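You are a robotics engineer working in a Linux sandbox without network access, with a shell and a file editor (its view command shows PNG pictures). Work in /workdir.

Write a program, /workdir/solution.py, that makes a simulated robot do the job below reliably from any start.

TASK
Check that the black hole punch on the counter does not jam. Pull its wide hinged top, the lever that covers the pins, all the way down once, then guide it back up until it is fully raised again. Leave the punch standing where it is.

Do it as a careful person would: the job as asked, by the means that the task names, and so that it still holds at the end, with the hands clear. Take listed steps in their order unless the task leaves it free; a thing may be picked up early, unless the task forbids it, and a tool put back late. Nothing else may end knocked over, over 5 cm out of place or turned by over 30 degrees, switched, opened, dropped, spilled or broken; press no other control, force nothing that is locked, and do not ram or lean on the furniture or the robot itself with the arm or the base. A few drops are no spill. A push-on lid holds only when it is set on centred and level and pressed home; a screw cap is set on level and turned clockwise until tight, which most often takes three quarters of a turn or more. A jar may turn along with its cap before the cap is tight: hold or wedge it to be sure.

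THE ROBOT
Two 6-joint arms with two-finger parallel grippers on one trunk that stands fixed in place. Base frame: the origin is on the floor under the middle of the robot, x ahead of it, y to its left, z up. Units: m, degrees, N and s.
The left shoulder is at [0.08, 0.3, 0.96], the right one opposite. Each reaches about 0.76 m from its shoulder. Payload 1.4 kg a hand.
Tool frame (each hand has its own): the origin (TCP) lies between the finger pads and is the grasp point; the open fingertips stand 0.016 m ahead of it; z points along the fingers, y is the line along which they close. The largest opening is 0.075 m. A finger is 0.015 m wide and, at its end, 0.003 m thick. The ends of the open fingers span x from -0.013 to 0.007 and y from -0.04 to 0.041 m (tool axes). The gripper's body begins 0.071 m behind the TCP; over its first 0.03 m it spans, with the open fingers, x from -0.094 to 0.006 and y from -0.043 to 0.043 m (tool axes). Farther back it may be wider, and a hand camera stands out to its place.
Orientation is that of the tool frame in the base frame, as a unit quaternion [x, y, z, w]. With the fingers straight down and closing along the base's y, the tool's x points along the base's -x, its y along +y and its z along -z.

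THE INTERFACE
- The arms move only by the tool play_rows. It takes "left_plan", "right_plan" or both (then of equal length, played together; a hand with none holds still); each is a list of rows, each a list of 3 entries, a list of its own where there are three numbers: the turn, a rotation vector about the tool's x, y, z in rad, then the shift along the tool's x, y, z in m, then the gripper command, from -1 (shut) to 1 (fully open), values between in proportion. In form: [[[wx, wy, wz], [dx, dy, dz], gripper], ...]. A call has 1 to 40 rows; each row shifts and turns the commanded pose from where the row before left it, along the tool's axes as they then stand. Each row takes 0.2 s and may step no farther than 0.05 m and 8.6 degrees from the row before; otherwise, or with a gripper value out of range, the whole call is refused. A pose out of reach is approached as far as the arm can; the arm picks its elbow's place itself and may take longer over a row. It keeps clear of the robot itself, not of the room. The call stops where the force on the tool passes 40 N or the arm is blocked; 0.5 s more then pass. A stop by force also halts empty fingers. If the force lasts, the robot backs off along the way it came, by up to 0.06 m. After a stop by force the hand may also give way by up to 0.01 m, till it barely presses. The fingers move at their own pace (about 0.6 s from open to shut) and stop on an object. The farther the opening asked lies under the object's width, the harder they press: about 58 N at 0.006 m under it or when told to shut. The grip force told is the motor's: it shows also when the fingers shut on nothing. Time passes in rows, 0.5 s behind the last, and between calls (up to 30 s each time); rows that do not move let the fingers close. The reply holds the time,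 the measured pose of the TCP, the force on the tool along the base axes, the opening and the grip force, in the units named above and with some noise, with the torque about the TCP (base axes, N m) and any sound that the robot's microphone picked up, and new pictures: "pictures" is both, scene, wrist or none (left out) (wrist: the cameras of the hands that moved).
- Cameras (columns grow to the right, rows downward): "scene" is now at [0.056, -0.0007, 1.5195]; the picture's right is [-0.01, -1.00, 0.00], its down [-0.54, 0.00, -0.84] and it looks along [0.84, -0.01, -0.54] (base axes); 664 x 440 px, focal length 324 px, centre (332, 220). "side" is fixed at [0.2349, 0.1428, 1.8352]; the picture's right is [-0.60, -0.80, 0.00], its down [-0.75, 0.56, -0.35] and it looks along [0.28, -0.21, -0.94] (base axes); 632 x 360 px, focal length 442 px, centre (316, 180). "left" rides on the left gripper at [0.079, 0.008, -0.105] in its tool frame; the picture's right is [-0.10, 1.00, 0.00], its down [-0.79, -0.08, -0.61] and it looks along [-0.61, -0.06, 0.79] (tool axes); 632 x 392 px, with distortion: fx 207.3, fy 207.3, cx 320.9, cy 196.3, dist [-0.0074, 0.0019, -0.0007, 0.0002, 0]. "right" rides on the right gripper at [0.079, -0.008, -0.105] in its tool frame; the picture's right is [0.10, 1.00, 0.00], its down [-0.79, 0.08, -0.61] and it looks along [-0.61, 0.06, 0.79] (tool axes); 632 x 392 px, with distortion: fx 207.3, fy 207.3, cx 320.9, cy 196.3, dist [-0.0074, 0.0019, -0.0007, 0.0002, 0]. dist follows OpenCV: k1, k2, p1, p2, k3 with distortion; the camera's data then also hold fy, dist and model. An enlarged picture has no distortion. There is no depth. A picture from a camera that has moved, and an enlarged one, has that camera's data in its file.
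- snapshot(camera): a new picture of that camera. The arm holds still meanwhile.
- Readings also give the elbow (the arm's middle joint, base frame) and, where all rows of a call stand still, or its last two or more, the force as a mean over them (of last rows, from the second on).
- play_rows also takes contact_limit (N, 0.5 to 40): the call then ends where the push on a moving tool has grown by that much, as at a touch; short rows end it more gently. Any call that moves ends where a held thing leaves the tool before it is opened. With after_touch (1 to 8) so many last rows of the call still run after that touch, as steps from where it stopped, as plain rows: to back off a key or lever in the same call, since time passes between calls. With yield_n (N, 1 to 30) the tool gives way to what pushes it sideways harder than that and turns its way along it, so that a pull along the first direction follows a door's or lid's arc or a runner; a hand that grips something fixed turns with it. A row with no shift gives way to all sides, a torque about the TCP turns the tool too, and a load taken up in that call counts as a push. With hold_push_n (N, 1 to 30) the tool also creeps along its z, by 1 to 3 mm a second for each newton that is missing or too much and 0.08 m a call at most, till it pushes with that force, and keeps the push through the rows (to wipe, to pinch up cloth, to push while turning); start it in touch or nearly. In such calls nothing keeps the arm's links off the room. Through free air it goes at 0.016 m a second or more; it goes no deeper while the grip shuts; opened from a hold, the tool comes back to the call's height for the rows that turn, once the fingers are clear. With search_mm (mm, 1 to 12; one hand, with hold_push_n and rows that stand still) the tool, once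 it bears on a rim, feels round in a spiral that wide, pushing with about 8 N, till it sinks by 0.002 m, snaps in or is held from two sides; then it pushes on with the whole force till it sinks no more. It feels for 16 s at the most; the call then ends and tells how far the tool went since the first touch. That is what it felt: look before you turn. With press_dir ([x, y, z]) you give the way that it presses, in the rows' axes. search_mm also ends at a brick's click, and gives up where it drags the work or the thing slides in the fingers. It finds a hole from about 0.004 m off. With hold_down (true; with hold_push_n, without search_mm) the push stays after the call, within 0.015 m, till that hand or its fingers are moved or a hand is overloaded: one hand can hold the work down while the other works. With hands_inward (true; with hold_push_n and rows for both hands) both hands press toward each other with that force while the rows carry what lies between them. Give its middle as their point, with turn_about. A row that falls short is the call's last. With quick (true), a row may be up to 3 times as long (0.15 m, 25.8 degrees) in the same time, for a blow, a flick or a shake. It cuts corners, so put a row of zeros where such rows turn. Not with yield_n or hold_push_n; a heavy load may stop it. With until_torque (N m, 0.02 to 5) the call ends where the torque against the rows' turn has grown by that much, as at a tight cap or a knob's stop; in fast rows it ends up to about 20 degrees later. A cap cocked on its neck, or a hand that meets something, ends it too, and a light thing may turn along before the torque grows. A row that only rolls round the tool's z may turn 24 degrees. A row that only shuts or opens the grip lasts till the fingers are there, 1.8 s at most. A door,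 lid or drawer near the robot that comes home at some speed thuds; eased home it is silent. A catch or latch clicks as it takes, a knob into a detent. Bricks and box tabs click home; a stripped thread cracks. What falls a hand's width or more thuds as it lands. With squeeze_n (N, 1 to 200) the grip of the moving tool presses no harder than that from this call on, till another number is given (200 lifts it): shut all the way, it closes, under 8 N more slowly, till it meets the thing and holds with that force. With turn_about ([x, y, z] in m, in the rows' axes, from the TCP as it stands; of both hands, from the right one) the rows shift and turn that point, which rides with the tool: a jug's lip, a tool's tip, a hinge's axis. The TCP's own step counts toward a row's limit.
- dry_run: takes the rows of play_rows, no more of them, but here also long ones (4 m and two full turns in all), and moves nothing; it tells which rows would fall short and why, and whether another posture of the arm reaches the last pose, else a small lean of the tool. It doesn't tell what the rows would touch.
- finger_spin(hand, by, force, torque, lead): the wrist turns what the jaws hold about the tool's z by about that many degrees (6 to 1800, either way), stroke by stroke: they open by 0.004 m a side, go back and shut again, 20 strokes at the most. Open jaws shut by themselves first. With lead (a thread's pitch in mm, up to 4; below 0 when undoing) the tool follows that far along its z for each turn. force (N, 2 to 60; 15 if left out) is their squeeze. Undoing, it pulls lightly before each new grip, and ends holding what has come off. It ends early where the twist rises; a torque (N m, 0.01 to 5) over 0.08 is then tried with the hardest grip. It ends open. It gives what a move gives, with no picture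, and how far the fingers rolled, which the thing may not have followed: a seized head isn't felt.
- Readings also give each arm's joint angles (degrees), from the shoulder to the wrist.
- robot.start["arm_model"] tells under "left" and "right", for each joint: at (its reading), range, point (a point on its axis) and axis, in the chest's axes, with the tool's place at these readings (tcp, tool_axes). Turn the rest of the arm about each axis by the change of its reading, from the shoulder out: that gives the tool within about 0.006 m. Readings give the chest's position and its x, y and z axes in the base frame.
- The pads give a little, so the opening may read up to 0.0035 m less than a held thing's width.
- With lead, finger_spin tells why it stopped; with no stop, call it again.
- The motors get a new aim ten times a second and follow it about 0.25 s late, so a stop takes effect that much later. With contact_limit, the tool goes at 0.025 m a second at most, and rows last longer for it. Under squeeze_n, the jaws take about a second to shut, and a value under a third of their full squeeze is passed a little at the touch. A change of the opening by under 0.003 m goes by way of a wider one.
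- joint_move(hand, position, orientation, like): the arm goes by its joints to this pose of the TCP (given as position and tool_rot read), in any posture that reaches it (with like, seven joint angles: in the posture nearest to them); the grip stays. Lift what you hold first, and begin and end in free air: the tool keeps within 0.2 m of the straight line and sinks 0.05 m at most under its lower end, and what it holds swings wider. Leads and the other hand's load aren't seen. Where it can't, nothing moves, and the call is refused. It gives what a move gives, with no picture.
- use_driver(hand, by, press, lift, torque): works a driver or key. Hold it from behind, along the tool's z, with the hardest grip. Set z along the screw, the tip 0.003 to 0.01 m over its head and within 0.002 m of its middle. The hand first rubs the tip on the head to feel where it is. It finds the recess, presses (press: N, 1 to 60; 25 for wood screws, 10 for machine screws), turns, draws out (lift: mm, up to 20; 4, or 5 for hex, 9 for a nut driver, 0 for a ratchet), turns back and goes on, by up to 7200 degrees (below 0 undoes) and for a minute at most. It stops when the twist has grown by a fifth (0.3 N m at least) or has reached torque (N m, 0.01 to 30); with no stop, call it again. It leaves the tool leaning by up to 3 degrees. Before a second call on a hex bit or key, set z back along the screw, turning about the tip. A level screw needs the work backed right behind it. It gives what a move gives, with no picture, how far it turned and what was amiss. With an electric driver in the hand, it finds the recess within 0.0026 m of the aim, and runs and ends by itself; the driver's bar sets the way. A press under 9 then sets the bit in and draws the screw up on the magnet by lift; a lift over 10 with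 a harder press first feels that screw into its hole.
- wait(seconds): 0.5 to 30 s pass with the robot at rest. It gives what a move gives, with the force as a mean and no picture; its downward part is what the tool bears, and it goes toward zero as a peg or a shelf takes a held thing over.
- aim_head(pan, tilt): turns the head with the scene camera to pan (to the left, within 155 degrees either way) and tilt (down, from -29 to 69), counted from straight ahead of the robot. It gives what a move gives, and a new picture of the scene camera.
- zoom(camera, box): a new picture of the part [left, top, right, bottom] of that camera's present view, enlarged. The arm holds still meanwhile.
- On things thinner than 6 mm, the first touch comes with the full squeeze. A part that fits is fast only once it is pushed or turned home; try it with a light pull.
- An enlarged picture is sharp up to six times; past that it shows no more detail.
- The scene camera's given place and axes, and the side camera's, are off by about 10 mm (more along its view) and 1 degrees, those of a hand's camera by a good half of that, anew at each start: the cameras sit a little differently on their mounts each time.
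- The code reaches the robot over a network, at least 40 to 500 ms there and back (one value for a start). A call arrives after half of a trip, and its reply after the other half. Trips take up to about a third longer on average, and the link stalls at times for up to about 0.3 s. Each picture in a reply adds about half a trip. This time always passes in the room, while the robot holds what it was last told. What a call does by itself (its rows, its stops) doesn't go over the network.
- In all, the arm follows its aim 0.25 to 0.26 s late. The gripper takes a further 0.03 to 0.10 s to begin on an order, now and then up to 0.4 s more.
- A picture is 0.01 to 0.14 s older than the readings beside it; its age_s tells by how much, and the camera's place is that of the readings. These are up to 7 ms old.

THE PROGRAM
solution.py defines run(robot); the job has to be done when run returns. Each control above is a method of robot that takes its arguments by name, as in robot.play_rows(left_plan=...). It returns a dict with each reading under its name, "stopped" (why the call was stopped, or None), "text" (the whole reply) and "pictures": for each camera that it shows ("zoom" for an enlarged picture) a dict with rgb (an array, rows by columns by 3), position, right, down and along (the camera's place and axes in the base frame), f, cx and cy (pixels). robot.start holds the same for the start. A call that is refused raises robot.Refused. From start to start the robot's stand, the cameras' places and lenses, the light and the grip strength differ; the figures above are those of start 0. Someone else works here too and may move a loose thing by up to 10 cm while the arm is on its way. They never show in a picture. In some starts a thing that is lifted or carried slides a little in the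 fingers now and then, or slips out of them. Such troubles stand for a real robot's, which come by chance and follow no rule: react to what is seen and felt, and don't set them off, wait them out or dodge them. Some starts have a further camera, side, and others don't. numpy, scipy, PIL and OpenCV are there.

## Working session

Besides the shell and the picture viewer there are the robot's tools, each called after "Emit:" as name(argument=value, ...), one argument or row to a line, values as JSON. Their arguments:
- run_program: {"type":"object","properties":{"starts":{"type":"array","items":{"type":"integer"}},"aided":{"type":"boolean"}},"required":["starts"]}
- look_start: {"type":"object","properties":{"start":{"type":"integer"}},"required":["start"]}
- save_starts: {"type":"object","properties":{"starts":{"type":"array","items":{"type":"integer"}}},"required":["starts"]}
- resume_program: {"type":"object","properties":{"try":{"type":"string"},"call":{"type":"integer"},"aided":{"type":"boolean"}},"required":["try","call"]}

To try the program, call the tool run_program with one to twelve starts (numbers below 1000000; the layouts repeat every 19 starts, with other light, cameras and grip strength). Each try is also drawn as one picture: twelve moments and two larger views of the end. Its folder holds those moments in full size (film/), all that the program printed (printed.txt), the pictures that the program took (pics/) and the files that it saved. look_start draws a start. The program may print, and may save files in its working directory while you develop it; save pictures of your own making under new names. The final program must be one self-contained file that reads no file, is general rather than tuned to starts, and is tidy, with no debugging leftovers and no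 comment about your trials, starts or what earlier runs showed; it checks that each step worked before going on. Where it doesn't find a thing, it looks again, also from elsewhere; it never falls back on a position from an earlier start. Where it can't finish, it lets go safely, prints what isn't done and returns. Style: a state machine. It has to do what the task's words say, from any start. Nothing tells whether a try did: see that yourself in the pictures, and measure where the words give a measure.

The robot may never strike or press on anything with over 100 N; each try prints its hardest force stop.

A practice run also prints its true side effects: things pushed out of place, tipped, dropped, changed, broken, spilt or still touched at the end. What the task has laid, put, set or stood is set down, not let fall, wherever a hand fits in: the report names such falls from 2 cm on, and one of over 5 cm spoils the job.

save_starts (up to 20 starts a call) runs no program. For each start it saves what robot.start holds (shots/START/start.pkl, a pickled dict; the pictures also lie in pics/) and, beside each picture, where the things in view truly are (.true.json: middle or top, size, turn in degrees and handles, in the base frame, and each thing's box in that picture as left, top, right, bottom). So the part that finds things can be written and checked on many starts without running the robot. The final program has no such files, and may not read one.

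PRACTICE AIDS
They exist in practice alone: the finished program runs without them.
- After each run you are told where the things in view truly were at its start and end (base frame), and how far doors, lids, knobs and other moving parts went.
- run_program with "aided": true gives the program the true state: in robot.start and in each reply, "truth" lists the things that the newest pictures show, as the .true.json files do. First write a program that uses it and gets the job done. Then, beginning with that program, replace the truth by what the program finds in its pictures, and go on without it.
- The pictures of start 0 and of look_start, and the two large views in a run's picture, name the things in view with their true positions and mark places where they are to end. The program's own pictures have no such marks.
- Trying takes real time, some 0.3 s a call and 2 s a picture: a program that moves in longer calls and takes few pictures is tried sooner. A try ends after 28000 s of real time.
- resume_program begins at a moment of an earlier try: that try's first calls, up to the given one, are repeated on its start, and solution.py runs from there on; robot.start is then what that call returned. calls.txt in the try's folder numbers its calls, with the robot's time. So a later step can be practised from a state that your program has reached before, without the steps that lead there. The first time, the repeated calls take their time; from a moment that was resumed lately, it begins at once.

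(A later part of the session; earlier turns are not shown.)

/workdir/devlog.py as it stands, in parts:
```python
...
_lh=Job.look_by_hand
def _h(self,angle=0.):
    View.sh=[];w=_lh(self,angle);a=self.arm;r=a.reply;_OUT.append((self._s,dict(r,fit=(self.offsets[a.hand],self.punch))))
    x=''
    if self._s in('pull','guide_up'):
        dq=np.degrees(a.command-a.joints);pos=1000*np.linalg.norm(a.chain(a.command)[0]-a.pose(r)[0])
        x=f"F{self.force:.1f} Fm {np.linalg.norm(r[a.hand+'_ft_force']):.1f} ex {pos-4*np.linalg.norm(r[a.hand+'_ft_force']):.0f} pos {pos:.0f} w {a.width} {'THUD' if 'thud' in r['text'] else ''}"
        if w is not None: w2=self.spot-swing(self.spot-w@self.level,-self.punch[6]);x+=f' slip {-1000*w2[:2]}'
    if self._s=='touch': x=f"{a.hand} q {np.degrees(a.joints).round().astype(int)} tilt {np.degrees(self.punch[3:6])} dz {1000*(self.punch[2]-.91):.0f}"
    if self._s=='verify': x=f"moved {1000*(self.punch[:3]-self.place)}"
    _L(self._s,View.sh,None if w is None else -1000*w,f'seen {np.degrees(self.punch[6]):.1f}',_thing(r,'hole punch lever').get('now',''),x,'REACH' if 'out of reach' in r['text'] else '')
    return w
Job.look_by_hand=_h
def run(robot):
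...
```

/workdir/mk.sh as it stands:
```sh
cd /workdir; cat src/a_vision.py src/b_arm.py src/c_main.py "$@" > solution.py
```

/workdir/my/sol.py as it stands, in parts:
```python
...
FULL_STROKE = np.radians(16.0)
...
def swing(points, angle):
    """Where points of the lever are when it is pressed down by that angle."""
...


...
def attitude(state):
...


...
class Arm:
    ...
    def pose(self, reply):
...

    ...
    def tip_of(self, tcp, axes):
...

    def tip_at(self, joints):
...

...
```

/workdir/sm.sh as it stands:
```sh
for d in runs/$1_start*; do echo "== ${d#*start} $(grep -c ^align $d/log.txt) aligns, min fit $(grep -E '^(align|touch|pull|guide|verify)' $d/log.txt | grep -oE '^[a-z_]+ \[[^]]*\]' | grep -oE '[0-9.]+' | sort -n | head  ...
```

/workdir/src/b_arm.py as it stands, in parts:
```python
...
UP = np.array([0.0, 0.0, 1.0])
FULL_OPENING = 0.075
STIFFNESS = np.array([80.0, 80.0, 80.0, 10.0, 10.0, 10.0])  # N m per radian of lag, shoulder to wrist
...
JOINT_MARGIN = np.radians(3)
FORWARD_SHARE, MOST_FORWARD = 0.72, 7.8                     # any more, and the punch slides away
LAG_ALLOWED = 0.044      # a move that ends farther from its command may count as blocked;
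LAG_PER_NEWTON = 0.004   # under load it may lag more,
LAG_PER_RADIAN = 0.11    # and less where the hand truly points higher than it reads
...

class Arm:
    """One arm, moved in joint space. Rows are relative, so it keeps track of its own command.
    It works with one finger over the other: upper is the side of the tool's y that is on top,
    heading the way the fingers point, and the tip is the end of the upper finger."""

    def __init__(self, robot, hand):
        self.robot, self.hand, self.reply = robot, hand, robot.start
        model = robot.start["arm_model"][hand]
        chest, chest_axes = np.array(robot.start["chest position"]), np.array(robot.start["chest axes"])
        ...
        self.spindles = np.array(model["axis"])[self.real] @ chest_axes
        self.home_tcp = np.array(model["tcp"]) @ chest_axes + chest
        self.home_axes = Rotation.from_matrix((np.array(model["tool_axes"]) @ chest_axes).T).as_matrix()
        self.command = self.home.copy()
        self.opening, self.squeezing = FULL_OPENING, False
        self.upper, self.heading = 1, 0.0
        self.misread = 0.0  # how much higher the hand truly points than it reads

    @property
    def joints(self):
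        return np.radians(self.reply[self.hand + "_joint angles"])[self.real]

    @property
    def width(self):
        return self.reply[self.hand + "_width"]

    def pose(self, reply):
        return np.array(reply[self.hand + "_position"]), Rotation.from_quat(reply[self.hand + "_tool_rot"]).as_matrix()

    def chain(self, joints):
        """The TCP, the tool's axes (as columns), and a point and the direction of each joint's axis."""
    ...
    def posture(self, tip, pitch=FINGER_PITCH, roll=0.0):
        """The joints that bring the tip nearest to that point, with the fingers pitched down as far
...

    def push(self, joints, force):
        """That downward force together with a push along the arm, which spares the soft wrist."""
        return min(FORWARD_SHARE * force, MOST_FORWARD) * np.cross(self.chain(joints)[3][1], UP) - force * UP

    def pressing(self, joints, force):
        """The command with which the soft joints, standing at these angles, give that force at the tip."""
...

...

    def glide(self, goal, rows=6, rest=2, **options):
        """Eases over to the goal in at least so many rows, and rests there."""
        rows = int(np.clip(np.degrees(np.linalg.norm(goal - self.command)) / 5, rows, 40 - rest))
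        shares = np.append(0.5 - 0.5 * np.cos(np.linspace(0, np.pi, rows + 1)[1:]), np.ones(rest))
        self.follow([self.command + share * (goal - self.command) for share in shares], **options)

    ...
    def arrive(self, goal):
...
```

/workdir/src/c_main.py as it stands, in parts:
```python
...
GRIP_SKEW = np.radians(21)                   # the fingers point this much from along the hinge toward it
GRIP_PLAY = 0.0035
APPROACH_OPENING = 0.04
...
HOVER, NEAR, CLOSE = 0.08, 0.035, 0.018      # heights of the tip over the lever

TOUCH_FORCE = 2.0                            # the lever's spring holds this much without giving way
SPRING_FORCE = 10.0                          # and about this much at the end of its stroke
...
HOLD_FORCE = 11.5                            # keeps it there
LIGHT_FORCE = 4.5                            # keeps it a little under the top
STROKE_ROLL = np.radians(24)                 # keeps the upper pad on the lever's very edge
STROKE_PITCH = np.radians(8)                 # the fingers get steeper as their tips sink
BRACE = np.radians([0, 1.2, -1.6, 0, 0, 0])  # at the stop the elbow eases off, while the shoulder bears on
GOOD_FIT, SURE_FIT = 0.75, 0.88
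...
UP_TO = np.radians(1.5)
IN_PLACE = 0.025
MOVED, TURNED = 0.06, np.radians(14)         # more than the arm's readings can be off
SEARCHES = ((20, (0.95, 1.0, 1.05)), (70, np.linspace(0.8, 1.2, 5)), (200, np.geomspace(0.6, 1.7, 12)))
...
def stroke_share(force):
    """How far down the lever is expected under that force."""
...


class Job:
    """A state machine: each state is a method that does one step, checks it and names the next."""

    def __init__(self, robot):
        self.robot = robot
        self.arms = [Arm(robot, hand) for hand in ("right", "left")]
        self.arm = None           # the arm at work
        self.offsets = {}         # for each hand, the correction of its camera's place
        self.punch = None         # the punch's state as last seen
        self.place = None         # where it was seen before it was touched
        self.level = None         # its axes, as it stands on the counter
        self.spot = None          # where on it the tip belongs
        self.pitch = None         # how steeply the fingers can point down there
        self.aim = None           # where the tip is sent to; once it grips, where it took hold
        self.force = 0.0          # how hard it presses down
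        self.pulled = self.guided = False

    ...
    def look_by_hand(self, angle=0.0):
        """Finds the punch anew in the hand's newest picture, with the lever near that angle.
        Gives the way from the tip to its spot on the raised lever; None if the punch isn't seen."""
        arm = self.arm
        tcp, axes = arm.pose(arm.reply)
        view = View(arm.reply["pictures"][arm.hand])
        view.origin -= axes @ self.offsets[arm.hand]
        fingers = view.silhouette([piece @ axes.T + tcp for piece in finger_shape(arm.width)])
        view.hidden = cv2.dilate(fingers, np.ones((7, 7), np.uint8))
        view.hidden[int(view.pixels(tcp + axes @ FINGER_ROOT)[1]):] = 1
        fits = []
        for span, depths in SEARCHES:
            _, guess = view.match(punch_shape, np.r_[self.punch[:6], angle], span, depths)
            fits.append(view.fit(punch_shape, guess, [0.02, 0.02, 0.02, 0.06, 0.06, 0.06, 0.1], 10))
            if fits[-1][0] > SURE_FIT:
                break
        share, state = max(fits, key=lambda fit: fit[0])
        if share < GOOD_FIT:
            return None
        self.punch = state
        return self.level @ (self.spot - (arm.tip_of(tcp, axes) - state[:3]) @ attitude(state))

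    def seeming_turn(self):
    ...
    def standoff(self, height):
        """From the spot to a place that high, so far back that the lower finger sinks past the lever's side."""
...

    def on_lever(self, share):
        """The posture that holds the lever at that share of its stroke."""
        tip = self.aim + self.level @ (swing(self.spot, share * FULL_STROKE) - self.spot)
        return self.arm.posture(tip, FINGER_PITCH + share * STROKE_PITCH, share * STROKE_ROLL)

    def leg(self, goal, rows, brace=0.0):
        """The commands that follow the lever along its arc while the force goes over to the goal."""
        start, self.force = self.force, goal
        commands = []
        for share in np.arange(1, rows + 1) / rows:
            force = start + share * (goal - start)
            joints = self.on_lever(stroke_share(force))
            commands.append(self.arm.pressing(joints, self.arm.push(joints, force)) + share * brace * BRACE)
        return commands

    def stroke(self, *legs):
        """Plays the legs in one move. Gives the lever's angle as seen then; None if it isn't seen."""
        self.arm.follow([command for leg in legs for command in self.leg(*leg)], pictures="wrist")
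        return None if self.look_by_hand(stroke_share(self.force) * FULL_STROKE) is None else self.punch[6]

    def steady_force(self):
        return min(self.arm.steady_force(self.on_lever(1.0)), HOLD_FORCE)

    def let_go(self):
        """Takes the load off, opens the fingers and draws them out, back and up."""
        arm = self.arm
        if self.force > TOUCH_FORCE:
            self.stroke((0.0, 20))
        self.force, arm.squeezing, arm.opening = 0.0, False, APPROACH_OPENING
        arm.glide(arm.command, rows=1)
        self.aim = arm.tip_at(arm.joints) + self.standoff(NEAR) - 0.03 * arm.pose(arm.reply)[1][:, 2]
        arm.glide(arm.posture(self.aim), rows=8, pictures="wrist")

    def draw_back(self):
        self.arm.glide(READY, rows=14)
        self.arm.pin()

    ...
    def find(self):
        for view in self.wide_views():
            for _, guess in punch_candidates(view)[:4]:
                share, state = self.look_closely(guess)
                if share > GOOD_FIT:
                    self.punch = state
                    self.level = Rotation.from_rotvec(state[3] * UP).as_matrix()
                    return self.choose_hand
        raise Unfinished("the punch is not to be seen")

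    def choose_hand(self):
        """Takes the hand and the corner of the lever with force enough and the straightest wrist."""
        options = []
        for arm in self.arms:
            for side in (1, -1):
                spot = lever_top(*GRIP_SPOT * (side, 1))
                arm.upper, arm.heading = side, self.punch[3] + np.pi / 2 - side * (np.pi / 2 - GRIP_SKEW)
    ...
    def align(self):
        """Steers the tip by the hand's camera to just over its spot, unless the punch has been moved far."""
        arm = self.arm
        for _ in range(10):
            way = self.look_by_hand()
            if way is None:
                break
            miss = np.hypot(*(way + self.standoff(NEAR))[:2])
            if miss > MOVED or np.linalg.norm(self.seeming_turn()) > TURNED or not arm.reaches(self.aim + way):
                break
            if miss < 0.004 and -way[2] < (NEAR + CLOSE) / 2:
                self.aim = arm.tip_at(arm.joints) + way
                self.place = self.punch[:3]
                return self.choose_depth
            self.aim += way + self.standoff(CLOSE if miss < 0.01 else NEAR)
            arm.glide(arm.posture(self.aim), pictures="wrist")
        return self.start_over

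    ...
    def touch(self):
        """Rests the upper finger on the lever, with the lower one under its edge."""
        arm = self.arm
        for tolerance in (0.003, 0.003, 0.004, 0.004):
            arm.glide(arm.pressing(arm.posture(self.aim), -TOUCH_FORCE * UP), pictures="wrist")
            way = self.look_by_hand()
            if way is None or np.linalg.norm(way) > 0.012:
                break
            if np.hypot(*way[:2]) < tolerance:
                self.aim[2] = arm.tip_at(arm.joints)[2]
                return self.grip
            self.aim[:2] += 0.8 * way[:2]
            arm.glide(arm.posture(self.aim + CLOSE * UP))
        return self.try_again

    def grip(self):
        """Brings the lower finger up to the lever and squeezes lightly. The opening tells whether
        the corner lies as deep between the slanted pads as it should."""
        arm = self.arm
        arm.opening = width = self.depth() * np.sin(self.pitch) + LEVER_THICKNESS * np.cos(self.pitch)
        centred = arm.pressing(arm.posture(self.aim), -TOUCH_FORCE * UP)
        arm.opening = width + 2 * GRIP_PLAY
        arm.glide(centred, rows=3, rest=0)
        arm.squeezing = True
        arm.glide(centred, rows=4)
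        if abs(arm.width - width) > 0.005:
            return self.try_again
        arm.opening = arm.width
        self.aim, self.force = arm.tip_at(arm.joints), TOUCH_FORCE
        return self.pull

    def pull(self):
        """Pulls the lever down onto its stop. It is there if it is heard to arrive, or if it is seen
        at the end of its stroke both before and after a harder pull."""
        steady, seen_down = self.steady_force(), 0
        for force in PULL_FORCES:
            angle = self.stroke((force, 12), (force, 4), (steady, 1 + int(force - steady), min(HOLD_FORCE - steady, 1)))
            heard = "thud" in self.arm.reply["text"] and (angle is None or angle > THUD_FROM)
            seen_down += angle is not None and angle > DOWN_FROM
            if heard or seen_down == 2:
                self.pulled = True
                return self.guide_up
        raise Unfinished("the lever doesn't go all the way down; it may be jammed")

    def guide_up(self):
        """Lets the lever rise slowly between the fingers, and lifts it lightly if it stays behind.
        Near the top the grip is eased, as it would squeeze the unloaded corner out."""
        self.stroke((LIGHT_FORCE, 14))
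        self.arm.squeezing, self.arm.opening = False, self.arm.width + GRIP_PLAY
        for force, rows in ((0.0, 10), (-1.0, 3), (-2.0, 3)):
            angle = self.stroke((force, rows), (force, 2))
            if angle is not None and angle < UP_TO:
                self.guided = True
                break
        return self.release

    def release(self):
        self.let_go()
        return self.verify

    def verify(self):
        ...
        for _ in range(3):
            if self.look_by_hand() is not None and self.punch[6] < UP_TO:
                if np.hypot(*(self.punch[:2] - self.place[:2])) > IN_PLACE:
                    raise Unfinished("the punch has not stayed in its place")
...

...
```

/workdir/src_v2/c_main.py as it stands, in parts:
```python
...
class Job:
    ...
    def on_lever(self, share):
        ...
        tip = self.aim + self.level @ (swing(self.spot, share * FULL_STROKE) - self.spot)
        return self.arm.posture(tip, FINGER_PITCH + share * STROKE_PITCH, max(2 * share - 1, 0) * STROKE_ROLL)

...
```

```bash
cd /workdir && python - <<'EOF'
p='src/c_main.py'; s=open(p).read()
def rep(a,b):
    global s
    assert s.count(a)==1,(s.count(a),a)
    s=s.replace(a,b)
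rep('''LIGHT_FORCE = 4.5                            # keeps it a little under the top
''','''RETURN_LEGS = ((6.0, 10), (0.0, 14), (-1.0, 3), (-2.0, 3))  # force and rows, played until it is up
''')
rep('''IN_PLACE = 0.025
''','''ON_SPOT = 0.009
IN_PLACE = 0.025
''')
rep('''        """Finds the punch anew in the hand's newest picture, with the lever near that angle.
        Gives the way from the tip to its spot on the raised lever; None if the punch isn't seen."""
''','''        """Finds the punch anew in the hand's newest picture, with the lever near that angle.
        Tells whether it is seen."""
''')
rep('''        if share < GOOD_FIT:
            return None
        self.punch = state
        return self.level @ (self.spot - (arm.tip_of(tcp, axes) - state[:3]) @ attitude(state))
''','''        if share > GOOD_FIT:
            self.punch = state
        return share > GOOD_FIT

    def way(self, angle=0.0):
        """From the tip to its spot on the lever at that angle, as the hand has just seen it."""
        tip = self.arm.tip_of(*self.arm.pose(self.arm.reply))
        return self.level @ (swing(self.spot, angle) - (tip - self.punch[:3]) @ attitude(self.punch))

    def has_slid(self):
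        return np.linalg.norm(self.way(self.punch[6])) > ON_SPOT
''')
rep('''        return None if self.look_by_hand(stroke_share(self.force) * FULL_STROKE) is None else self.punch[6]

    def steady_force(self):
        return min(self.arm.steady_force(self.on_lever(1.0)), HOLD_FORCE)
''','''        if not self.look_by_hand(stroke_share(self.force) * FULL_STROKE):
            return None
        self.aim[:2] = (self.arm.tip_at(self.arm.joints) + self.way())[:2]
        return self.punch[6]

    def raise_lever(self):
        """Lets the lever rise slowly between the fingers, and lifts it lightly if it stays behind.
        The grip is eased, as it would squeeze the unloaded corner out. Tells whether the lever
        came to the top with the fingers still on it."""
        self.arm.squeezing, self.arm.opening = False, self.arm.width + GRIP_PLAY
        for force, rows in RETURN_LEGS:
            angle = self.stroke((force, rows), (force, 1))
            if angle is not None and angle < UP_TO:
                return not self.has_slid()
        return False
''')
rep('''            self.stroke((0.0, 20))
''','''            self.raise_lever()
''')
rep('''            way = self.look_by_hand()
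            if way is None:
                break
            miss''','''            if not self.look_by_hand():
                break
            way = self.way()
            miss''')
rep('''            way = self.look_by_hand()
            if way is None or np.linalg.norm(way) > 0.012:
                break
            if np.hypot(*way[:2]) < tolerance:''','''            if not self.look_by_hand() or np.linalg.norm(self.way()) > 0.012:
                break
            if np.hypot(*self.way()[:2]) < tolerance:''')
rep('''0.8 * way[:2]''','''0.8 * self.way()[:2]''')
rep('''        at the end of its stroke both before and after a harder pull."""
        steady, seen_down = self.steady_force(), 0
''','''        at the end of its stroke both before and after a harder pull. Fingers that slide before
        that take a new hold."""
        steady, seen_down = min(self.arm.steady_force(self.on_lever(1.0)), HOLD_FORCE), 0
''')
rep('''                return self.guide_up
        raise''','''                return self.guide_up
            if angle is not None and not seen_down and self.has_slid():
                return self.try_again
        raise''')
a=s.index('    def guide_up'); b=s.index('    def release')
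s=s[:a]+'''    def guide_up(self):
        self.guided = self.raise_lever()
        return self.release

'''+s[b:]
rep('''self.look_by_hand() is not None and''','''self.look_by_hand() and''')
rep('''# where the tip is sent to; once it grips, where it took hold''','''# where the tip is sent to; once it grips, its spot on the raised lever''')
open(p,'w').write(s)

p='devlog.py'; s=open(p).read()
rep("View.sh=[];w=_lh(self,angle);","View.sh=[];ok=_lh(self,angle);w=self.way() if ok else None;")
rep("if w is not None: w2=self.spot-swing(self.spot-w@self.level,-self.punch[6]);x+=f' slip {-1000*w2[:2]}'","if ok: x+=f' slip {-1000*self.way(self.punch[6])}'")
rep("if self._s in('pull','guide_up'):","if self._s in('pull','guide_up','try_again','release'):")
rep("    return w\nJob.look_by_hand","    return ok\nJob.look_by_hand")
open(p,'w').write(s)
EOF
bash mk.sh devlog.py
```

```text
(no output)
```

Emit:
run_program(
  starts=[2002,2010,2011,1027,13,2,1],
  aided=true,
)

```text
start 2002: the program ran to its end; ended at 56 s after 16 calls; force stops 0; side effects: none; picture: runs/041_start2002/film.png
truly, at the start (base frame, m): hole punch lever middle [0.72, 0.02, 0.968], turned to -0.0 degrees (shut 0.0, open 16.0); kitchen scale tare button middle [0.672, -0.275, 0.929], slid to -0.0 (shut 0.0, open 0.002); marker pen middle [0.698, 0.38, 0.919], turned -20.0 degrees; button middle [0.698, -0.5, 0.912], turned 0.0 degrees; kitchen scale middle [0.758, -0.22, 0.919], turned -90.0 degrees; hole punch middle [0.72, 0.03, 0.929], turned 0.0 degrees; wire handle middle [0.82, 0.228, 0.935], turned to 0.0 degrees (shut 0.0, open 155.0); clip jaw middle [0.834, 0.246, 0.935], turned to -0.0 degrees (shut 0.0, open 38.0)
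truly, at the end (base frame, m): hole punch lever middle [0.722, 0.021, 0.968], turned to -0.0 degrees (shut 0.0, open 16.0); kitchen scale tare button middle [0.672, -0.275, 0.929], slid to -0.0 (shut 0.0, open 0.002); marker pen middle [0.698, 0.38, 0.919], turned -20.0 degrees; button middle [0.698, -0.5, 0.912], turned 0.0 degrees; kitchen scale middle [0.758, -0.22, 0.919], turned -90.0 degrees; hole punch middle [0.722, 0.032, 0.929], turned 0.0 degrees; wire handle middle [0.82, 0.228, 0.935], turned to 0.0 degrees (shut 0.0, open 155.0); clip jaw middle [0.834, 0.246, 0.935], turned to -0.0 degrees (shut 0.0, open 38.0)
truly, parts that move: hole punch lever turns from 0 (shut) to 16 (open) degrees: -0 at the start, -0 to 16 on the way, -0 at the end; kitchen scale tare button slides from 0 (shut) to 2 (open) mm: -0 at the start, -0 to -0 on the way, -0 at the end; wire handle turns from 0 (shut) to 155 (open) degrees: 0 at the start, 0 to 0 on the way, 0 at the end; clip jaw turns from 0 (shut) to 38 (open) degrees: -0 at the start, -0 to -0 on the way, -0 at the end; wire handle turns from 0 (shut) to 155 (open) degrees: 0 at the start, 0 to 0 on the way, 0 at the end; wire handle turns from 0 (shut) to 155 (open) degrees: 0 at the start, 0 to 0 on the way, 0 at the end
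The lever went all the way down and is fully raised again: the punch does not jam.

start 2010: the program ran to its end; ended at 52 s after 19 calls; force stops 0; side effects: none; picture: runs/041_start2010/film.png
truly, at the start (base frame, m): hole punch lever middle [0.67, 0.02, 0.968], turned to -0.0 degrees (shut 0.0, open 16.0); kitchen scale tare button middle [0.622, -0.275, 0.929], slid to -0.0 (shut 0.0, open 0.002); marker pen middle [0.648, 0.38, 0.919], turned -20.0 degrees; button middle [0.648, -0.5, 0.912], turned 0.0 degrees; kitchen scale middle [0.708, -0.22, 0.919], turned -90.0 degrees; hole punch middle [0.67, 0.03, 0.929], turned 0.0 degrees; wire handle middle [0.77, 0.228, 0.935], turned to 0.0 degrees (shut 0.0, open 155.0); clip jaw middle [0.784, 0.246, 0.935], turned to -0.0 degrees (shut 0.0, open 38.0); binder clip middle [0.791, 0.244, 0.935], turned 80.0 degrees; top right counter drawer middle [0.774, -0.443, 0.778], slid to 0.0 (shut 0.0, open 0.475); wire handle middle [0.805, 0.222, 0.935], turned to 0.0 degrees (shut 0.0, open 155.0); backing card middle [0.678, 0.63, 0.91], turned -85.0 degrees; thread spool middle [0.668, -0.65, 0.931], turned 0.0 degrees; small bowl middle [0.818, -0.44, 0.945], turned 0.0 degrees; right counter cupboard door middle [0.577, 0.148, 0.51], turned to 0.0 degrees (shut 0.0, open 94.0)
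truly, at the end (base frame, m): hole punch lever middle [0.683, 0.031, 0.968], turned to -0.0 degrees (shut 0.0, open 16.0); kitchen scale tare button middle [0.622, -0.275, 0.929], slid to -0.0 (shut 0.0, open 0.002); marker pen middle [0.648, 0.38, 0.919], turned -20.0 degrees; kitchen scale middle [0.708, -0.22, 0.919], turned -90.0 degrees; button middle [0.648, -0.5, 0.912], turned 0.0 degrees; wire handle middle [0.77, 0.228, 0.935], turned to 0.0 degrees (shut 0.0, open 155.0); hole punch middle [0.684, 0.041, 0.929], turned -5.0 degrees; clip jaw middle [0.784, 0.246, 0.935], turned to -0.0 degrees (shut 0.0, open 38.0); binder clip middle [0.791, 0.244, 0.935], turned 80.0 degrees; wire handle middle [0.805, 0.222, 0.935], turned to 0.0 degrees (shut 0.0, open 155.0); backing card middle [0.678, 0.63, 0.91], turned -85.0 degrees; right counter cupboard door middle [0.577, 0.148, 0.51], turned to 0.0 degrees (shut 0.0, open 94.0)
truly, parts that move: hole punch lever turns from 0 (shut) to 16 (open) degrees: -0 at the start, -0 to 14.8 on the way, -0 at the end; kitchen scale tare button slides from 0 (shut) to 2 (open) mm: -0 at the start, -0 to -0 on the way, -0 at the end; wire handle turns from 0 (shut) to 155 (open) degrees: 0 at the start, 0 to 0 on the way, 0 at the end; clip jaw turns from 0 (shut) to 38 (open) degrees: -0 at the start, -0 to -0 on the way, -0 at the end; top right counter drawer slides from 0 (shut) to 475 (open) mm: 0 at the start, 0 to 0 on the way, 0 at the end; wire handle turns from 0 (shut) to 155 (open) degrees: 0 at the start, 0 to 0 on the way, 0 at the end; right counter cupboard door turns from 0 (shut) to 94 (open) degrees: 0 at the start, 0 to 0 on the way, 0 at the end
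The lever went all the way down and is fully raised again: the punch does not jam.

start 2011: the program ran to its end; ended at 49 s after 16 calls; force stops 0; side effects: none; picture: runs/041_start2011/film.png
truly, at the start (base frame, m): hole punch lever middle [0.72, 0.02, 0.968], turned to -0.0 degrees (shut 0.0, open 16.0); kitchen scale tare button middle [0.672, -0.275, 0.929], slid to -0.0 (shut 0.0, open 0.002); marker pen middle [0.698, 0.38, 0.919], turned -20.0 degrees; button middle [0.698, -0.5, 0.912], turned 0.0 degrees; kitchen scale middle [0.758, -0.22, 0.919], turned -90.0 degrees; hole punch middle [0.72, 0.03, 0.929], turned 0.0 degrees; wire handle middle [0.82, 0.228, 0.935], turned to 0.0 degrees (shut 0.0, open 155.0); clip jaw middle [0.834, 0.246, 0.935], turned to -0.0 degrees (shut 0.0, open 38.0)
truly, at the end (base frame, m): hole punch lever middle [0.729, 0.026, 0.968], turned to -0.0 degrees (shut 0.0, open 16.0); kitchen scale tare button middle [0.672, -0.275, 0.929], slid to -0.0 (shut 0.0, open 0.002); marker pen middle [0.698, 0.38, 0.919], turned -20.0 degrees; button middle [0.698, -0.5, 0.912], turned 0.0 degrees; kitchen scale middle [0.758, -0.22, 0.919], turned -90.0 degrees; hole punch middle [0.729, 0.036, 0.929], turned -4.0 degrees; wire handle middle [0.82, 0.228, 0.935], turned to 0.0 degrees (shut 0.0, open 155.0); clip jaw middle [0.834, 0.246, 0.935], turned to -0.0 degrees (shut 0.0, open 38.0)
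truly, parts that move: hole punch lever turns from 0 (shut) to 16 (open) degrees: -0 at the start, -0 to 15.3 on the way, -0 at the end; kitchen scale tare button slides from 0 (shut) to 2 (open) mm: -0 at the start, -0 to -0 on the way, -0 at the end; wire handle turns from 0 (shut) to 155 (open) degrees: 0 at the start, 0 to 0 on the way, 0 at the end; clip jaw turns from 0 (shut) to 38 (open) degrees: -0 at the start, -0 to -0 on the way, -0 at the end; wire handle turns from 0 (shut) to 155 (open) degrees: 0 at the start, 0 to 0 on the way, 0 at the end; wire handle turns from 0 (shut) to 155 (open) degrees: 0 at the start, 0 to 0 on the way, 0 at the end
The lever went all the way down and is fully raised again: the punch does not jam.

start 1027: the program ran to its end; ended at 48 s after 16 calls; force stops 0; side effects: none; picture: runs/041_start1027/film.png
truly, at the start (base frame, m): hole punch lever middle [0.72, 0.02, 0.968], turned to -0.0 degrees (shut 0.0, open 16.0); kitchen scale tare button middle [0.672, -0.275, 0.929], slid to -0.0 (shut 0.0, open 0.002); marker pen middle [0.698, 0.38, 0.919], turned -20.0 degrees; button middle [0.698, -0.5, 0.912], turned 0.0 degrees; kitchen scale middle [0.758, -0.22, 0.919], turned -90.0 degrees; hole punch middle [0.72, 0.03, 0.929], turned 0.0 degrees; wire handle middle [0.82, 0.228, 0.935], turned to 0.0 degrees (shut 0.0, open 155.0); clip jaw middle [0.834, 0.246, 0.935], turned to -0.0 degrees (shut 0.0, open 38.0)
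truly, at the end (base frame, m): hole punch lever middle [0.729, 0.025, 0.968], turned to -0.0 degrees (shut 0.0, open 16.0); kitchen scale tare button middle [0.672, -0.275, 0.929], slid to -0.0 (shut 0.0, open 0.002); marker pen middle [0.698, 0.38, 0.919], turned -20.0 degrees; button middle [0.698, -0.5, 0.912], turned 0.0 degrees; kitchen scale middle [0.758, -0.22, 0.919], turned -90.0 degrees; hole punch middle [0.73, 0.036, 0.929], turned -2.0 degrees; wire handle middle [0.82, 0.228, 0.935], turned to 0.0 degrees (shut 0.0, open 155.0); clip jaw middle [0.834, 0.246, 0.935], turned to -0.0 degrees (shut 0.0, open 38.0)
truly, parts that move: hole punch lever turns from 0 (shut) to 16 (open) degrees: -0 at the start, -0 to 16 on the way, -0 at the end; kitchen scale tare button slides from 0 (shut) to 2 (open) mm: -0 at the start, -0 to -0 on the way, -0 at the end; wire handle turns from 0 (shut) to 155 (open) degrees: 0 at the start, 0 to 0 on the way, 0 at the end; clip jaw turns from 0 (shut) to 38 (open) degrees: -0 at the start, -0 to -0 on the way, -0 at the end; wire handle turns from 0 (shut) to 155 (open) degrees: 0 at the start, 0 to 0 on the way, 0 at the end; wire handle turns from 0 (shut) to 155 (open) degrees: 0 at the start, 0 to 0 on the way, 0 at the end
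The lever went all the way down and is fully raised again: the punch does not jam.

start 13: the program ran to its end; ended at 53 s after 16 calls; force stops 0; side effects: none; picture: runs/041_start13/film.png
truly, at the start (base frame, m): hole punch lever middle [0.72, 0.02, 0.968], turned to -0.0 degrees (shut 0.0, open 16.0); marker pen middle [0.698, 0.38, 0.919], turned -20.0 degrees; button middle [0.698, -0.5, 0.912], turned 0.0 degrees; kitchen scale middle [0.758, -0.22, 0.919], turned -90.0 degrees; hole punch middle [0.72, 0.03, 0.929], turned 0.0 degrees; wire handle middle [0.82, 0.228, 0.935], turned to 0.0 degrees (shut 0.0, open 155.0); clip jaw middle [0.834, 0.246, 0.935], turned to -0.0 degrees (shut 0.0, open 38.0)
truly, at the end (base frame, m): hole punch lever middle [0.728, 0.025, 0.968], turned to -0.0 degrees (shut 0.0, open 16.0); kitchen scale tare button middle [0.672, -0.275, 0.929], slid to -0.0 (shut 0.0, open 0.002); marker pen middle [0.698, 0.38, 0.919], turned -20.0 degrees; button middle [0.698, -0.5, 0.912], turned 0.0 degrees; kitchen scale middle [0.758, -0.22, 0.919], turned -90.0 degrees; hole punch middle [0.728, 0.036, 0.929], turned -3.0 degrees; wire handle middle [0.82, 0.228, 0.935], turned to 0.0 degrees (shut 0.0, open 155.0); clip jaw middle [0.834, 0.246, 0.935], turned to -0.0 degrees (shut 0.0, open 38.0)
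truly, parts that move: hole punch lever turns from 0 (shut) to 16 (open) degrees: -0 at the start, -0 to 14.9 on the way, -0 at the end; wire handle turns from 0 (shut) to 155 (open) degrees: 0 at the start, 0 to 0 on the way, 0 at the end; clip jaw turns from 0 (shut) to 38 (open) degrees: -0 at the start, -0 to -0 on the way, -0 at the end; wire handle turns from 0 (shut) to 155 (open) degrees: 0 at the start, 0 to 0 on the way, 0 at the end; wire handle turns from 0 (shut) to 155 (open) degrees: 0 at the start, 0 to 0 on the way, 0 at the end; kitchen scale tare button slides from 0 (shut) to 2 (open) mm: -0 at the start, -0 to -0 on the way, -0 at the end
The lever went all the way down and is fully raised again: the punch does not jam.

start 2: the program ran to its end; ended at 49 s after 18 calls; force stops 0; side effects: none; picture: runs/041_start2/film.png
truly, at the start (base frame, m): hole punch lever middle [0.67, -0.03, 0.968], turned to -0.0 degrees (shut 0.0, open 16.0); kitchen scale tare button middle [0.622, -0.325, 0.929], slid to -0.0 (shut 0.0, open 0.002); marker pen middle [0.648, 0.33, 0.919], turned -20.0 degrees; kitchen scale middle [0.708, -0.27, 0.919], turned -90.0 degrees; button middle [0.648, -0.55, 0.912], turned 0.0 degrees; wire handle middle [0.77, 0.178, 0.935], turned to 0.0 degrees (shut 0.0, open 155.0); backing card middle [0.678, 0.58, 0.91], turned -85.0 degrees; hole punch middle [0.67, -0.02, 0.929], turned 0.0 degrees; clip jaw middle [0.784, 0.196, 0.935], turned to -0.0 degrees (shut 0.0, open 38.0); binder clip middle [0.791, 0.194, 0.935], turned 80.0 degrees; wire handle middle [0.805, 0.172, 0.935], turned to 0.0 degrees (shut 0.0, open 155.0); top right counter drawer middle [0.774, -0.493, 0.778], slid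 to 0.0 (shut 0.0, open 0.475)
truly, at the end (base frame, m): hole punch lever middle [0.675, -0.026, 0.968], turned to -0.0 degrees (shut 0.0, open 16.0); kitchen scale tare button middle [0.622, -0.325, 0.929], slid to -0.0 (shut 0.0, open 0.002); marker pen middle [0.648, 0.33, 0.919], turned -20.0 degrees; kitchen scale middle [0.708, -0.27, 0.919], turned -90.0 degrees; button middle [0.648, -0.55, 0.912], turned 0.0 degrees; wire handle middle [0.77, 0.178, 0.935], turned to 0.0 degrees (shut 0.0, open 155.0); backing card middle [0.678, 0.58, 0.91], turned -85.0 degrees; clip jaw middle [0.784, 0.196, 0.935], turned to -0.0 degrees (shut 0.0, open 38.0); hole punch middle [0.676, -0.016, 0.929], turned -1.0 degrees; binder clip middle [0.791, 0.194, 0.935], turned 80.0 degrees; wire handle middle [0.805, 0.172, 0.935], turned to 0.0 degrees (shut 0.0, open 155.0)
truly, parts that move: hole punch lever turns from 0 (shut) to 16 (open) degrees: -0 at the start, -0 to 16 on the way, -0 at the end; kitchen scale tare button slides from 0 (shut) to 2 (open) mm: -0 at the start, -0 to -0 on the way, -0 at the end; wire handle turns from 0 (shut) to 155 (open) degrees: 0 at the start, 0 to 0 on the way, 0 at the end; clip jaw turns from 0 (shut) to 38 (open) degrees: -0 at the start, -0 to -0 on the way, -0 at the end; wire handle turns from 0 (shut) to 155 (open) degrees: 0 at the start, 0 to 0 on the way, 0 at the end; top right counter drawer slides from 0 (shut) to 475 (open) mm: 0 at the start, 0 to 0 on the way, 0 at the end
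Not finished: the lever is up again, but its spring raised it the last of the way. Not done: guiding it all the way back up.

start 1: the program ran to its end; ended at 54 s after 17 calls; force stops 0; side effects: none; picture: runs/041_start1/film.png
truly, at the start (base frame, m): hole punch lever middle [0.72, 0.02, 0.968], turned to -0.0 degrees (shut 0.0, open 16.0); kitchen scale tare button middle [0.672, -0.275, 0.929], slid to -0.0 (shut 0.0, open 0.002); marker pen middle [0.698, 0.38, 0.919], turned -20.0 degrees; button middle [0.698, -0.5, 0.912], turned 0.0 degrees; kitchen scale middle [0.758, -0.22, 0.919], turned -90.0 degrees; hole punch middle [0.72, 0.03, 0.929], turned 0.0 degrees; wire handle middle [0.82, 0.228, 0.935], turned to 0.0 degrees (shut 0.0, open 155.0); clip jaw middle [0.834, 0.246, 0.935], turned to -0.0 degrees (shut 0.0, open 38.0)
truly, at the end (base frame, m): hole punch lever middle [0.727, 0.025, 0.968], turned to -0.0 degrees (shut 0.0, open 16.0); kitchen scale tare button middle [0.672, -0.275, 0.929], slid to -0.0 (shut 0.0, open 0.002); marker pen middle [0.698, 0.38, 0.919], turned -20.0 degrees; button middle [0.698, -0.5, 0.912], turned 0.0 degrees; kitchen scale middle [0.758, -0.22, 0.919], turned -90.0 degrees; hole punch middle [0.728, 0.035, 0.929], turned -4.0 degrees; wire handle middle [0.82, 0.228, 0.935], turned to 0.0 degrees (shut 0.0, open 155.0); clip jaw middle [0.834, 0.246, 0.935], turned to -0.0 degrees (shut 0.0, open 38.0)
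truly, parts that move: hole punch lever turns from 0 (shut) to 16 (open) degrees: -0 at the start, -0 to 16 on the way, -0 at the end; kitchen scale tare button slides from 0 (shut) to 2 (open) mm: -0 at the start, -0 to -0 on the way, -0 at the end; wire handle turns from 0 (shut) to 155 (open) degrees: 0 at the start, 0 to 0 on the way, 0 at the end; clip jaw turns from 0 (shut) to 38 (open) degrees: -0 at the start, -0 to -0 on the way, -0 at the end; wire handle turns from 0 (shut) to 155 (open) degrees: 0 at the start, 0 to 0 on the way, 0 at the end; wire handle turns from 0 (shut) to 155 (open) degrees: 0 at the start, 0 to 0 on the way, 0 at the end
The lever went all the way down and is fully raised again: the punch does not jam.
```

```bash
cd /workdir && bash sm.sh 041 | cut -c1-600
```

```text
== 1 4 aligns, min fit 0.92, zoom 1.0
x -35.0 touch [-1.7 -2. 2.5] seen 2.1 1.7  tilt [-0.4 -4.7 -0.2] dz 20  grip w 0.0202 pull seen 15.6 16.0 F11.5 Fm 14.2 ex 45 pos 102 w 0.0202 THUD slip [-4.3 0.4 5.9]  guide_up seen 3.5 4.9  w 0.0238 slip [-0.4 2.9 5.8]  guide_up seen -0.0 -0.0  w 0.0234 slip [1.6 4.7 4.2] 
== 1027 3 aligns, min fit 0.93, zoom 0.99
x -35.2 touch [-0.4 2.2 2.3] seen 1.3 1.4  tilt [0.7 -3.6 1. ] dz 20  grip w 0.0189 pull seen 17.2 16.0 F11.5 Fm 11.9 ex 54 pos 102 w 0.0196 THUD slip [-3.1 2.5 4.6]  guide_up seen 4.6 3.9  w 0.0237 slip [-1.8 4.1 4.9]  guide_up seen -0.2 -0.0  w 0.0233 slip [0.6 6.7 2.8] 
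== 13 3 aligns, min fit 0.97, zoom 1.0
x -39.0 touch [1.4 -1.5 4.6] seen -0.1 -0.0  tilt [0.4 2.4 -2.7] dz -17  grip w 0.0192 pull seen 15.0 14.9 F10.1 Fm 18.4 ex 14 pos 87 w 0.0213 THUD slip [2. -4.6 3.3]  guide_up seen 4.4 4.4  w 0.0245 slip [11.8 -11.7 4. ]  guide_up seen -0.0 -0.0  w 0.0243 slip [2.1 -2.4 4.9] 
== 2 3 aligns, min fit 0.93, zoom 0.99
x -39.0 touch [0.2 1. 3.7] seen -0.2 -0.0  tilt [-0.9 3.7 -0.3] dz -17  grip w 0.018 pull seen 15.7 16.0 F11.5 Fm 16.1 ex 10 pos 74 w 0.0192 THUD slip [-1.1 -3.2 3.8]  guide_up seen 5.8 5.3  w 0.0245 slip [9.4 -7.5 3.3]  !! guide_up Stopped stopped in row 5 (right hand): the held thing left the tool; the commanded pose  !! verify Unfinished the lever is up again, but its spring raised it the last of the way
== 2002 3 aligns, min fit 0.95, zoom 0.99
x -36.0 touch [-2.3 -0.8 4. ] seen 0.3 0.0  tilt [0.7 -2. 1.4] dz 10  grip w 0.0186 pull seen 16.0 16.0 F11.5 Fm 11.6 ex 52 pos 98 w 0.0186 THUD slip [-4.6 0.7 5.4]  guide_up seen 5.2 5.5  w 0.022 slip [-0.7 1.2 4.9]  guide_up seen 0.6 -0.0  w 0.0217 slip [0.5 0.6 4.5] 
== 2010 4 aligns, min fit 0.95, zoom 1.0
x -39.0 touch [-1.8 3. 4.1] seen -0.4 0.0  tilt [-1.6 5.7 -1.9] dz -28  touch [2. -1.3 4.7] seen -0.4 -0.0  tilt [-1.7 5.7 -1.9] dz -28  grip w 0.0196 pull seen 13.3 14.8 F11.5 Fm 12.4 ex 34 pos 84 w 0.0215 THUD slip [0.4 -5.5 2.9]  guide_up seen 4.6 4.7  w 0.0248 slip [13.1 -12. 3.8]  guide_up seen -0.2 -0.0  w 0.0244 slip [3.2 -2.8 4.6] 
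== 2011 3 aligns, min fit 0.9, zoom 0.99
x -39.0 touch [1.8 0.4 2.4] seen 0.3 0.4  tilt [-1.5 3.6 1.6] dz -11  grip w 0.0192 pull seen 14.0 15.3 F10.1 Fm 10.7 ex 47 pos 89 w 0.0207 THUD slip [1.2 1.7 3.3]  guide_up seen 4.0 4.5  w 0.0241 slip [7.6 1.4 4.1]  guide_up seen -0.2 -0.0  w 0.0238 slip [4.5 -1.1 3.5] 
```

```bash
cd /workdir && python - <<'EOF'
def rep(a,b):
    global s
    assert s.count(a)==1,(s.count(a),a)
    s=s.replace(a,b)
def cut(a,b,new):
    global s
    i=s.index(a); j=s.index(b,i); s=s[:i]+new+s[j:]
p='src/b_arm.py'; s=open(p).read()
cut('FORWARD_SHARE, MOST_FORWARD','LAG_ALLOWED','')
rep('''    def pose(self, reply):''','''    @property
    def grip(self):
        return -1.0 if self.squeezing else 2 * self.opening / FULL_OPENING - 1

    def pose(self, reply):''')
cut('    def push(self','    def glide','''    def pressing(self, joints, down, forward=0.0):
        """The command with which the soft joints, standing at these angles, give these forces at the tip."""
        _, _, pivots, spindles = self.chain(joints)
        force = forward * np.cross(spindles[1], UP) - down * UP
        return joints + np.cross(spindles, self.tip_at(joints) - pivots) @ force / STIFFNESS

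    def steady_force(self, joints):
        """The greatest downward force with which a move can end without the arm counting as blocked."""
        forces, strains = np.arange(0, 21, 2), []
        for load in zip(forces, wrist_relief(forces)):
            lag = self.chain(self.pressing(joints, *load))[0] - self.chain(joints)[0]
            strains.append(np.linalg.norm(lag) - LAG_PER_NEWTON * np.linalg.norm(load))
        return np.interp(LAG_ALLOWED - LAG_PER_RADIAN * self.misread, np.maximum.accumulate(strains), forces)

    def follow(self, steps, **options):
        """Plays one row for each step: a posture and a gripper command."""
        postures, grips = zip(*steps)
        poses = [self.chain(joints)[:2] for joints in (self.command, *postures)]
        rows = [[Rotation.from_matrix(axes.T @ new_axes).as_rotvec().tolist(), ((new_tcp - tcp) @ axes).tolist(), grip]
                for (tcp, axes), (new_tcp, new_axes), grip in zip(poses, poses[1:], grips)]
        self.reply = self.robot.play_rows(**{self.hand + "_plan": rows}, **options)
        self.arrive(postures[-1])

''')
rep('''[self.command + share * (goal - self.command) for share in shares]''','''[(self.command + share * (goal - self.command), self.grip) for share in shares]''')
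rep('''class Arm:''','''def wrist_relief(down):
    """The push along the arm that spares the soft wrist under that downward force; with any more,
    the punch slides away."""
    return np.minimum(0.72 * down, 7.8)


class Arm:''')
open(p,'w').write(s)

p='src/c_main.py'; s=open(p).read()
cut('RETURN_LEGS =','STROKE_ROLL','''EASE_FORCE = 7.0                             # under a lighter load the grip would squeeze the corner out
LIFT_FORCES = (1.0, 2.0, 3.0)                # tried in turn if the lever stays behind
FORWARD_SHARE = 0.45                         # of the downward force, pushes the corner into the fingers
''')
rep('GRIP_PLAY = 0.0035','GRIP_PLAY = 0.006')
rep('width + 2 * GRIP_PLAY','width + GRIP_PLAY')
rep('share * STROKE_ROLL','max(2 * share - 1, 0) * STROKE_ROLL')
rep('''        self.force = 0.0          # how hard it presses down
''','''        self.load = None          # while it works the lever: downward force, forward force, share of the brace
''')
cut('    def leg(self','    def draw_back','''    def leg(self, rows, down, forward=None, brace=0.0):
        """The steps that follow the lever along its arc while the load goes over to this one."""
        start, self.load = self.load, (down, FORWARD_SHARE * down if forward is None else forward, brace)
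        return [(self.arm.pressing(self.on_lever(stroke_share(down)), down, forward) + brace * BRACE, self.arm.grip)
                for down, forward, brace in np.linspace(start, self.load, rows + 1)[1:]]

    def stroke(self, steps):
        """Plays the steps, and aims anew in case the punch has crept. Gives the lever's angle as
        seen then; None if it isn't seen."""
        self.arm.follow(steps, pictures="wrist")
        if not self.look_by_hand(stroke_share(self.load[0]) * FULL_STROKE):
            return None
        self.aim[:2] = (self.arm.tip_at(self.arm.joints) + self.way())[:2]
        return self.punch[6]

    def raise_lever(self):
        """Lets the lever rise slowly between the fingers, and lifts it lightly if it stays behind.
        Tells whether it came to the top with the fingers still on it."""
        steps = self.leg(8, EASE_FORCE)
        self.arm.squeezing, self.arm.opening = False, self.arm.width + GRIP_PLAY
        angle = self.stroke(steps + self.leg(16, 0.0) + self.leg(2, 0.0))
        for force in LIFT_FORCES:
            if not is_up(angle):
                angle = self.stroke(self.leg(3, -force) + self.leg(2, -force))
        self.load = None
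        return is_up(angle) and not self.has_slid()

    def let_go(self):
        """Takes the load off, opens the fingers and draws them out, back and up."""
        arm = self.arm
        if self.load and self.load[0] > TOUCH_FORCE:
            self.raise_lever()
        arm.squeezing, arm.opening = False, APPROACH_OPENING
        arm.glide(arm.command, rows=1)
        self.aim = arm.tip_at(arm.joints) + self.standoff(NEAR) - 0.03 * arm.pose(arm.reply)[1][:, 2]
        arm.glide(arm.posture(self.aim), rows=8, pictures="wrist")

''')
rep('''class Job:''','''def is_up(angle):
    return angle is not None and angle < UP_TO


class Job:''')
s=s.replace('-TOUCH_FORCE * UP','TOUCH_FORCE')
rep('self.aim, self.force = arm.tip_at(arm.joints), TOUCH_FORCE','self.aim, self.load = arm.tip_at(arm.joints), (TOUCH_FORCE, 0.0, 0.0)')
rep('''            angle = self.stroke((force, 12), (force, 4), (steady, 1 + int(force - steady), min(HOLD_FORCE - steady, 1)))
''','''            steps = self.leg(12, force) + self.leg(4, force, wrist_relief(force))
            steps += self.leg(1 + int(force - steady), steady, wrist_relief(steady), min(HOLD_FORCE - steady, 1))
            angle = self.stroke(steps)
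''')
rep('self.look_by_hand() and self.punch[6] < UP_TO','self.look_by_hand() and is_up(self.punch[6])')
s=s.replace('self.force = 0.0','self.load = None')
assert 'self.force' not in s
open(p,'w').write(s)
p='devlog.py'; s=open(p).read()
rep('self.force','self.load[0]')
open(p,'w').write(s)
EOF
bash mk.sh devlog.py; python -c "import solution"; cat src/*.py | awk 'length>120'
```

```text
(no output)
```

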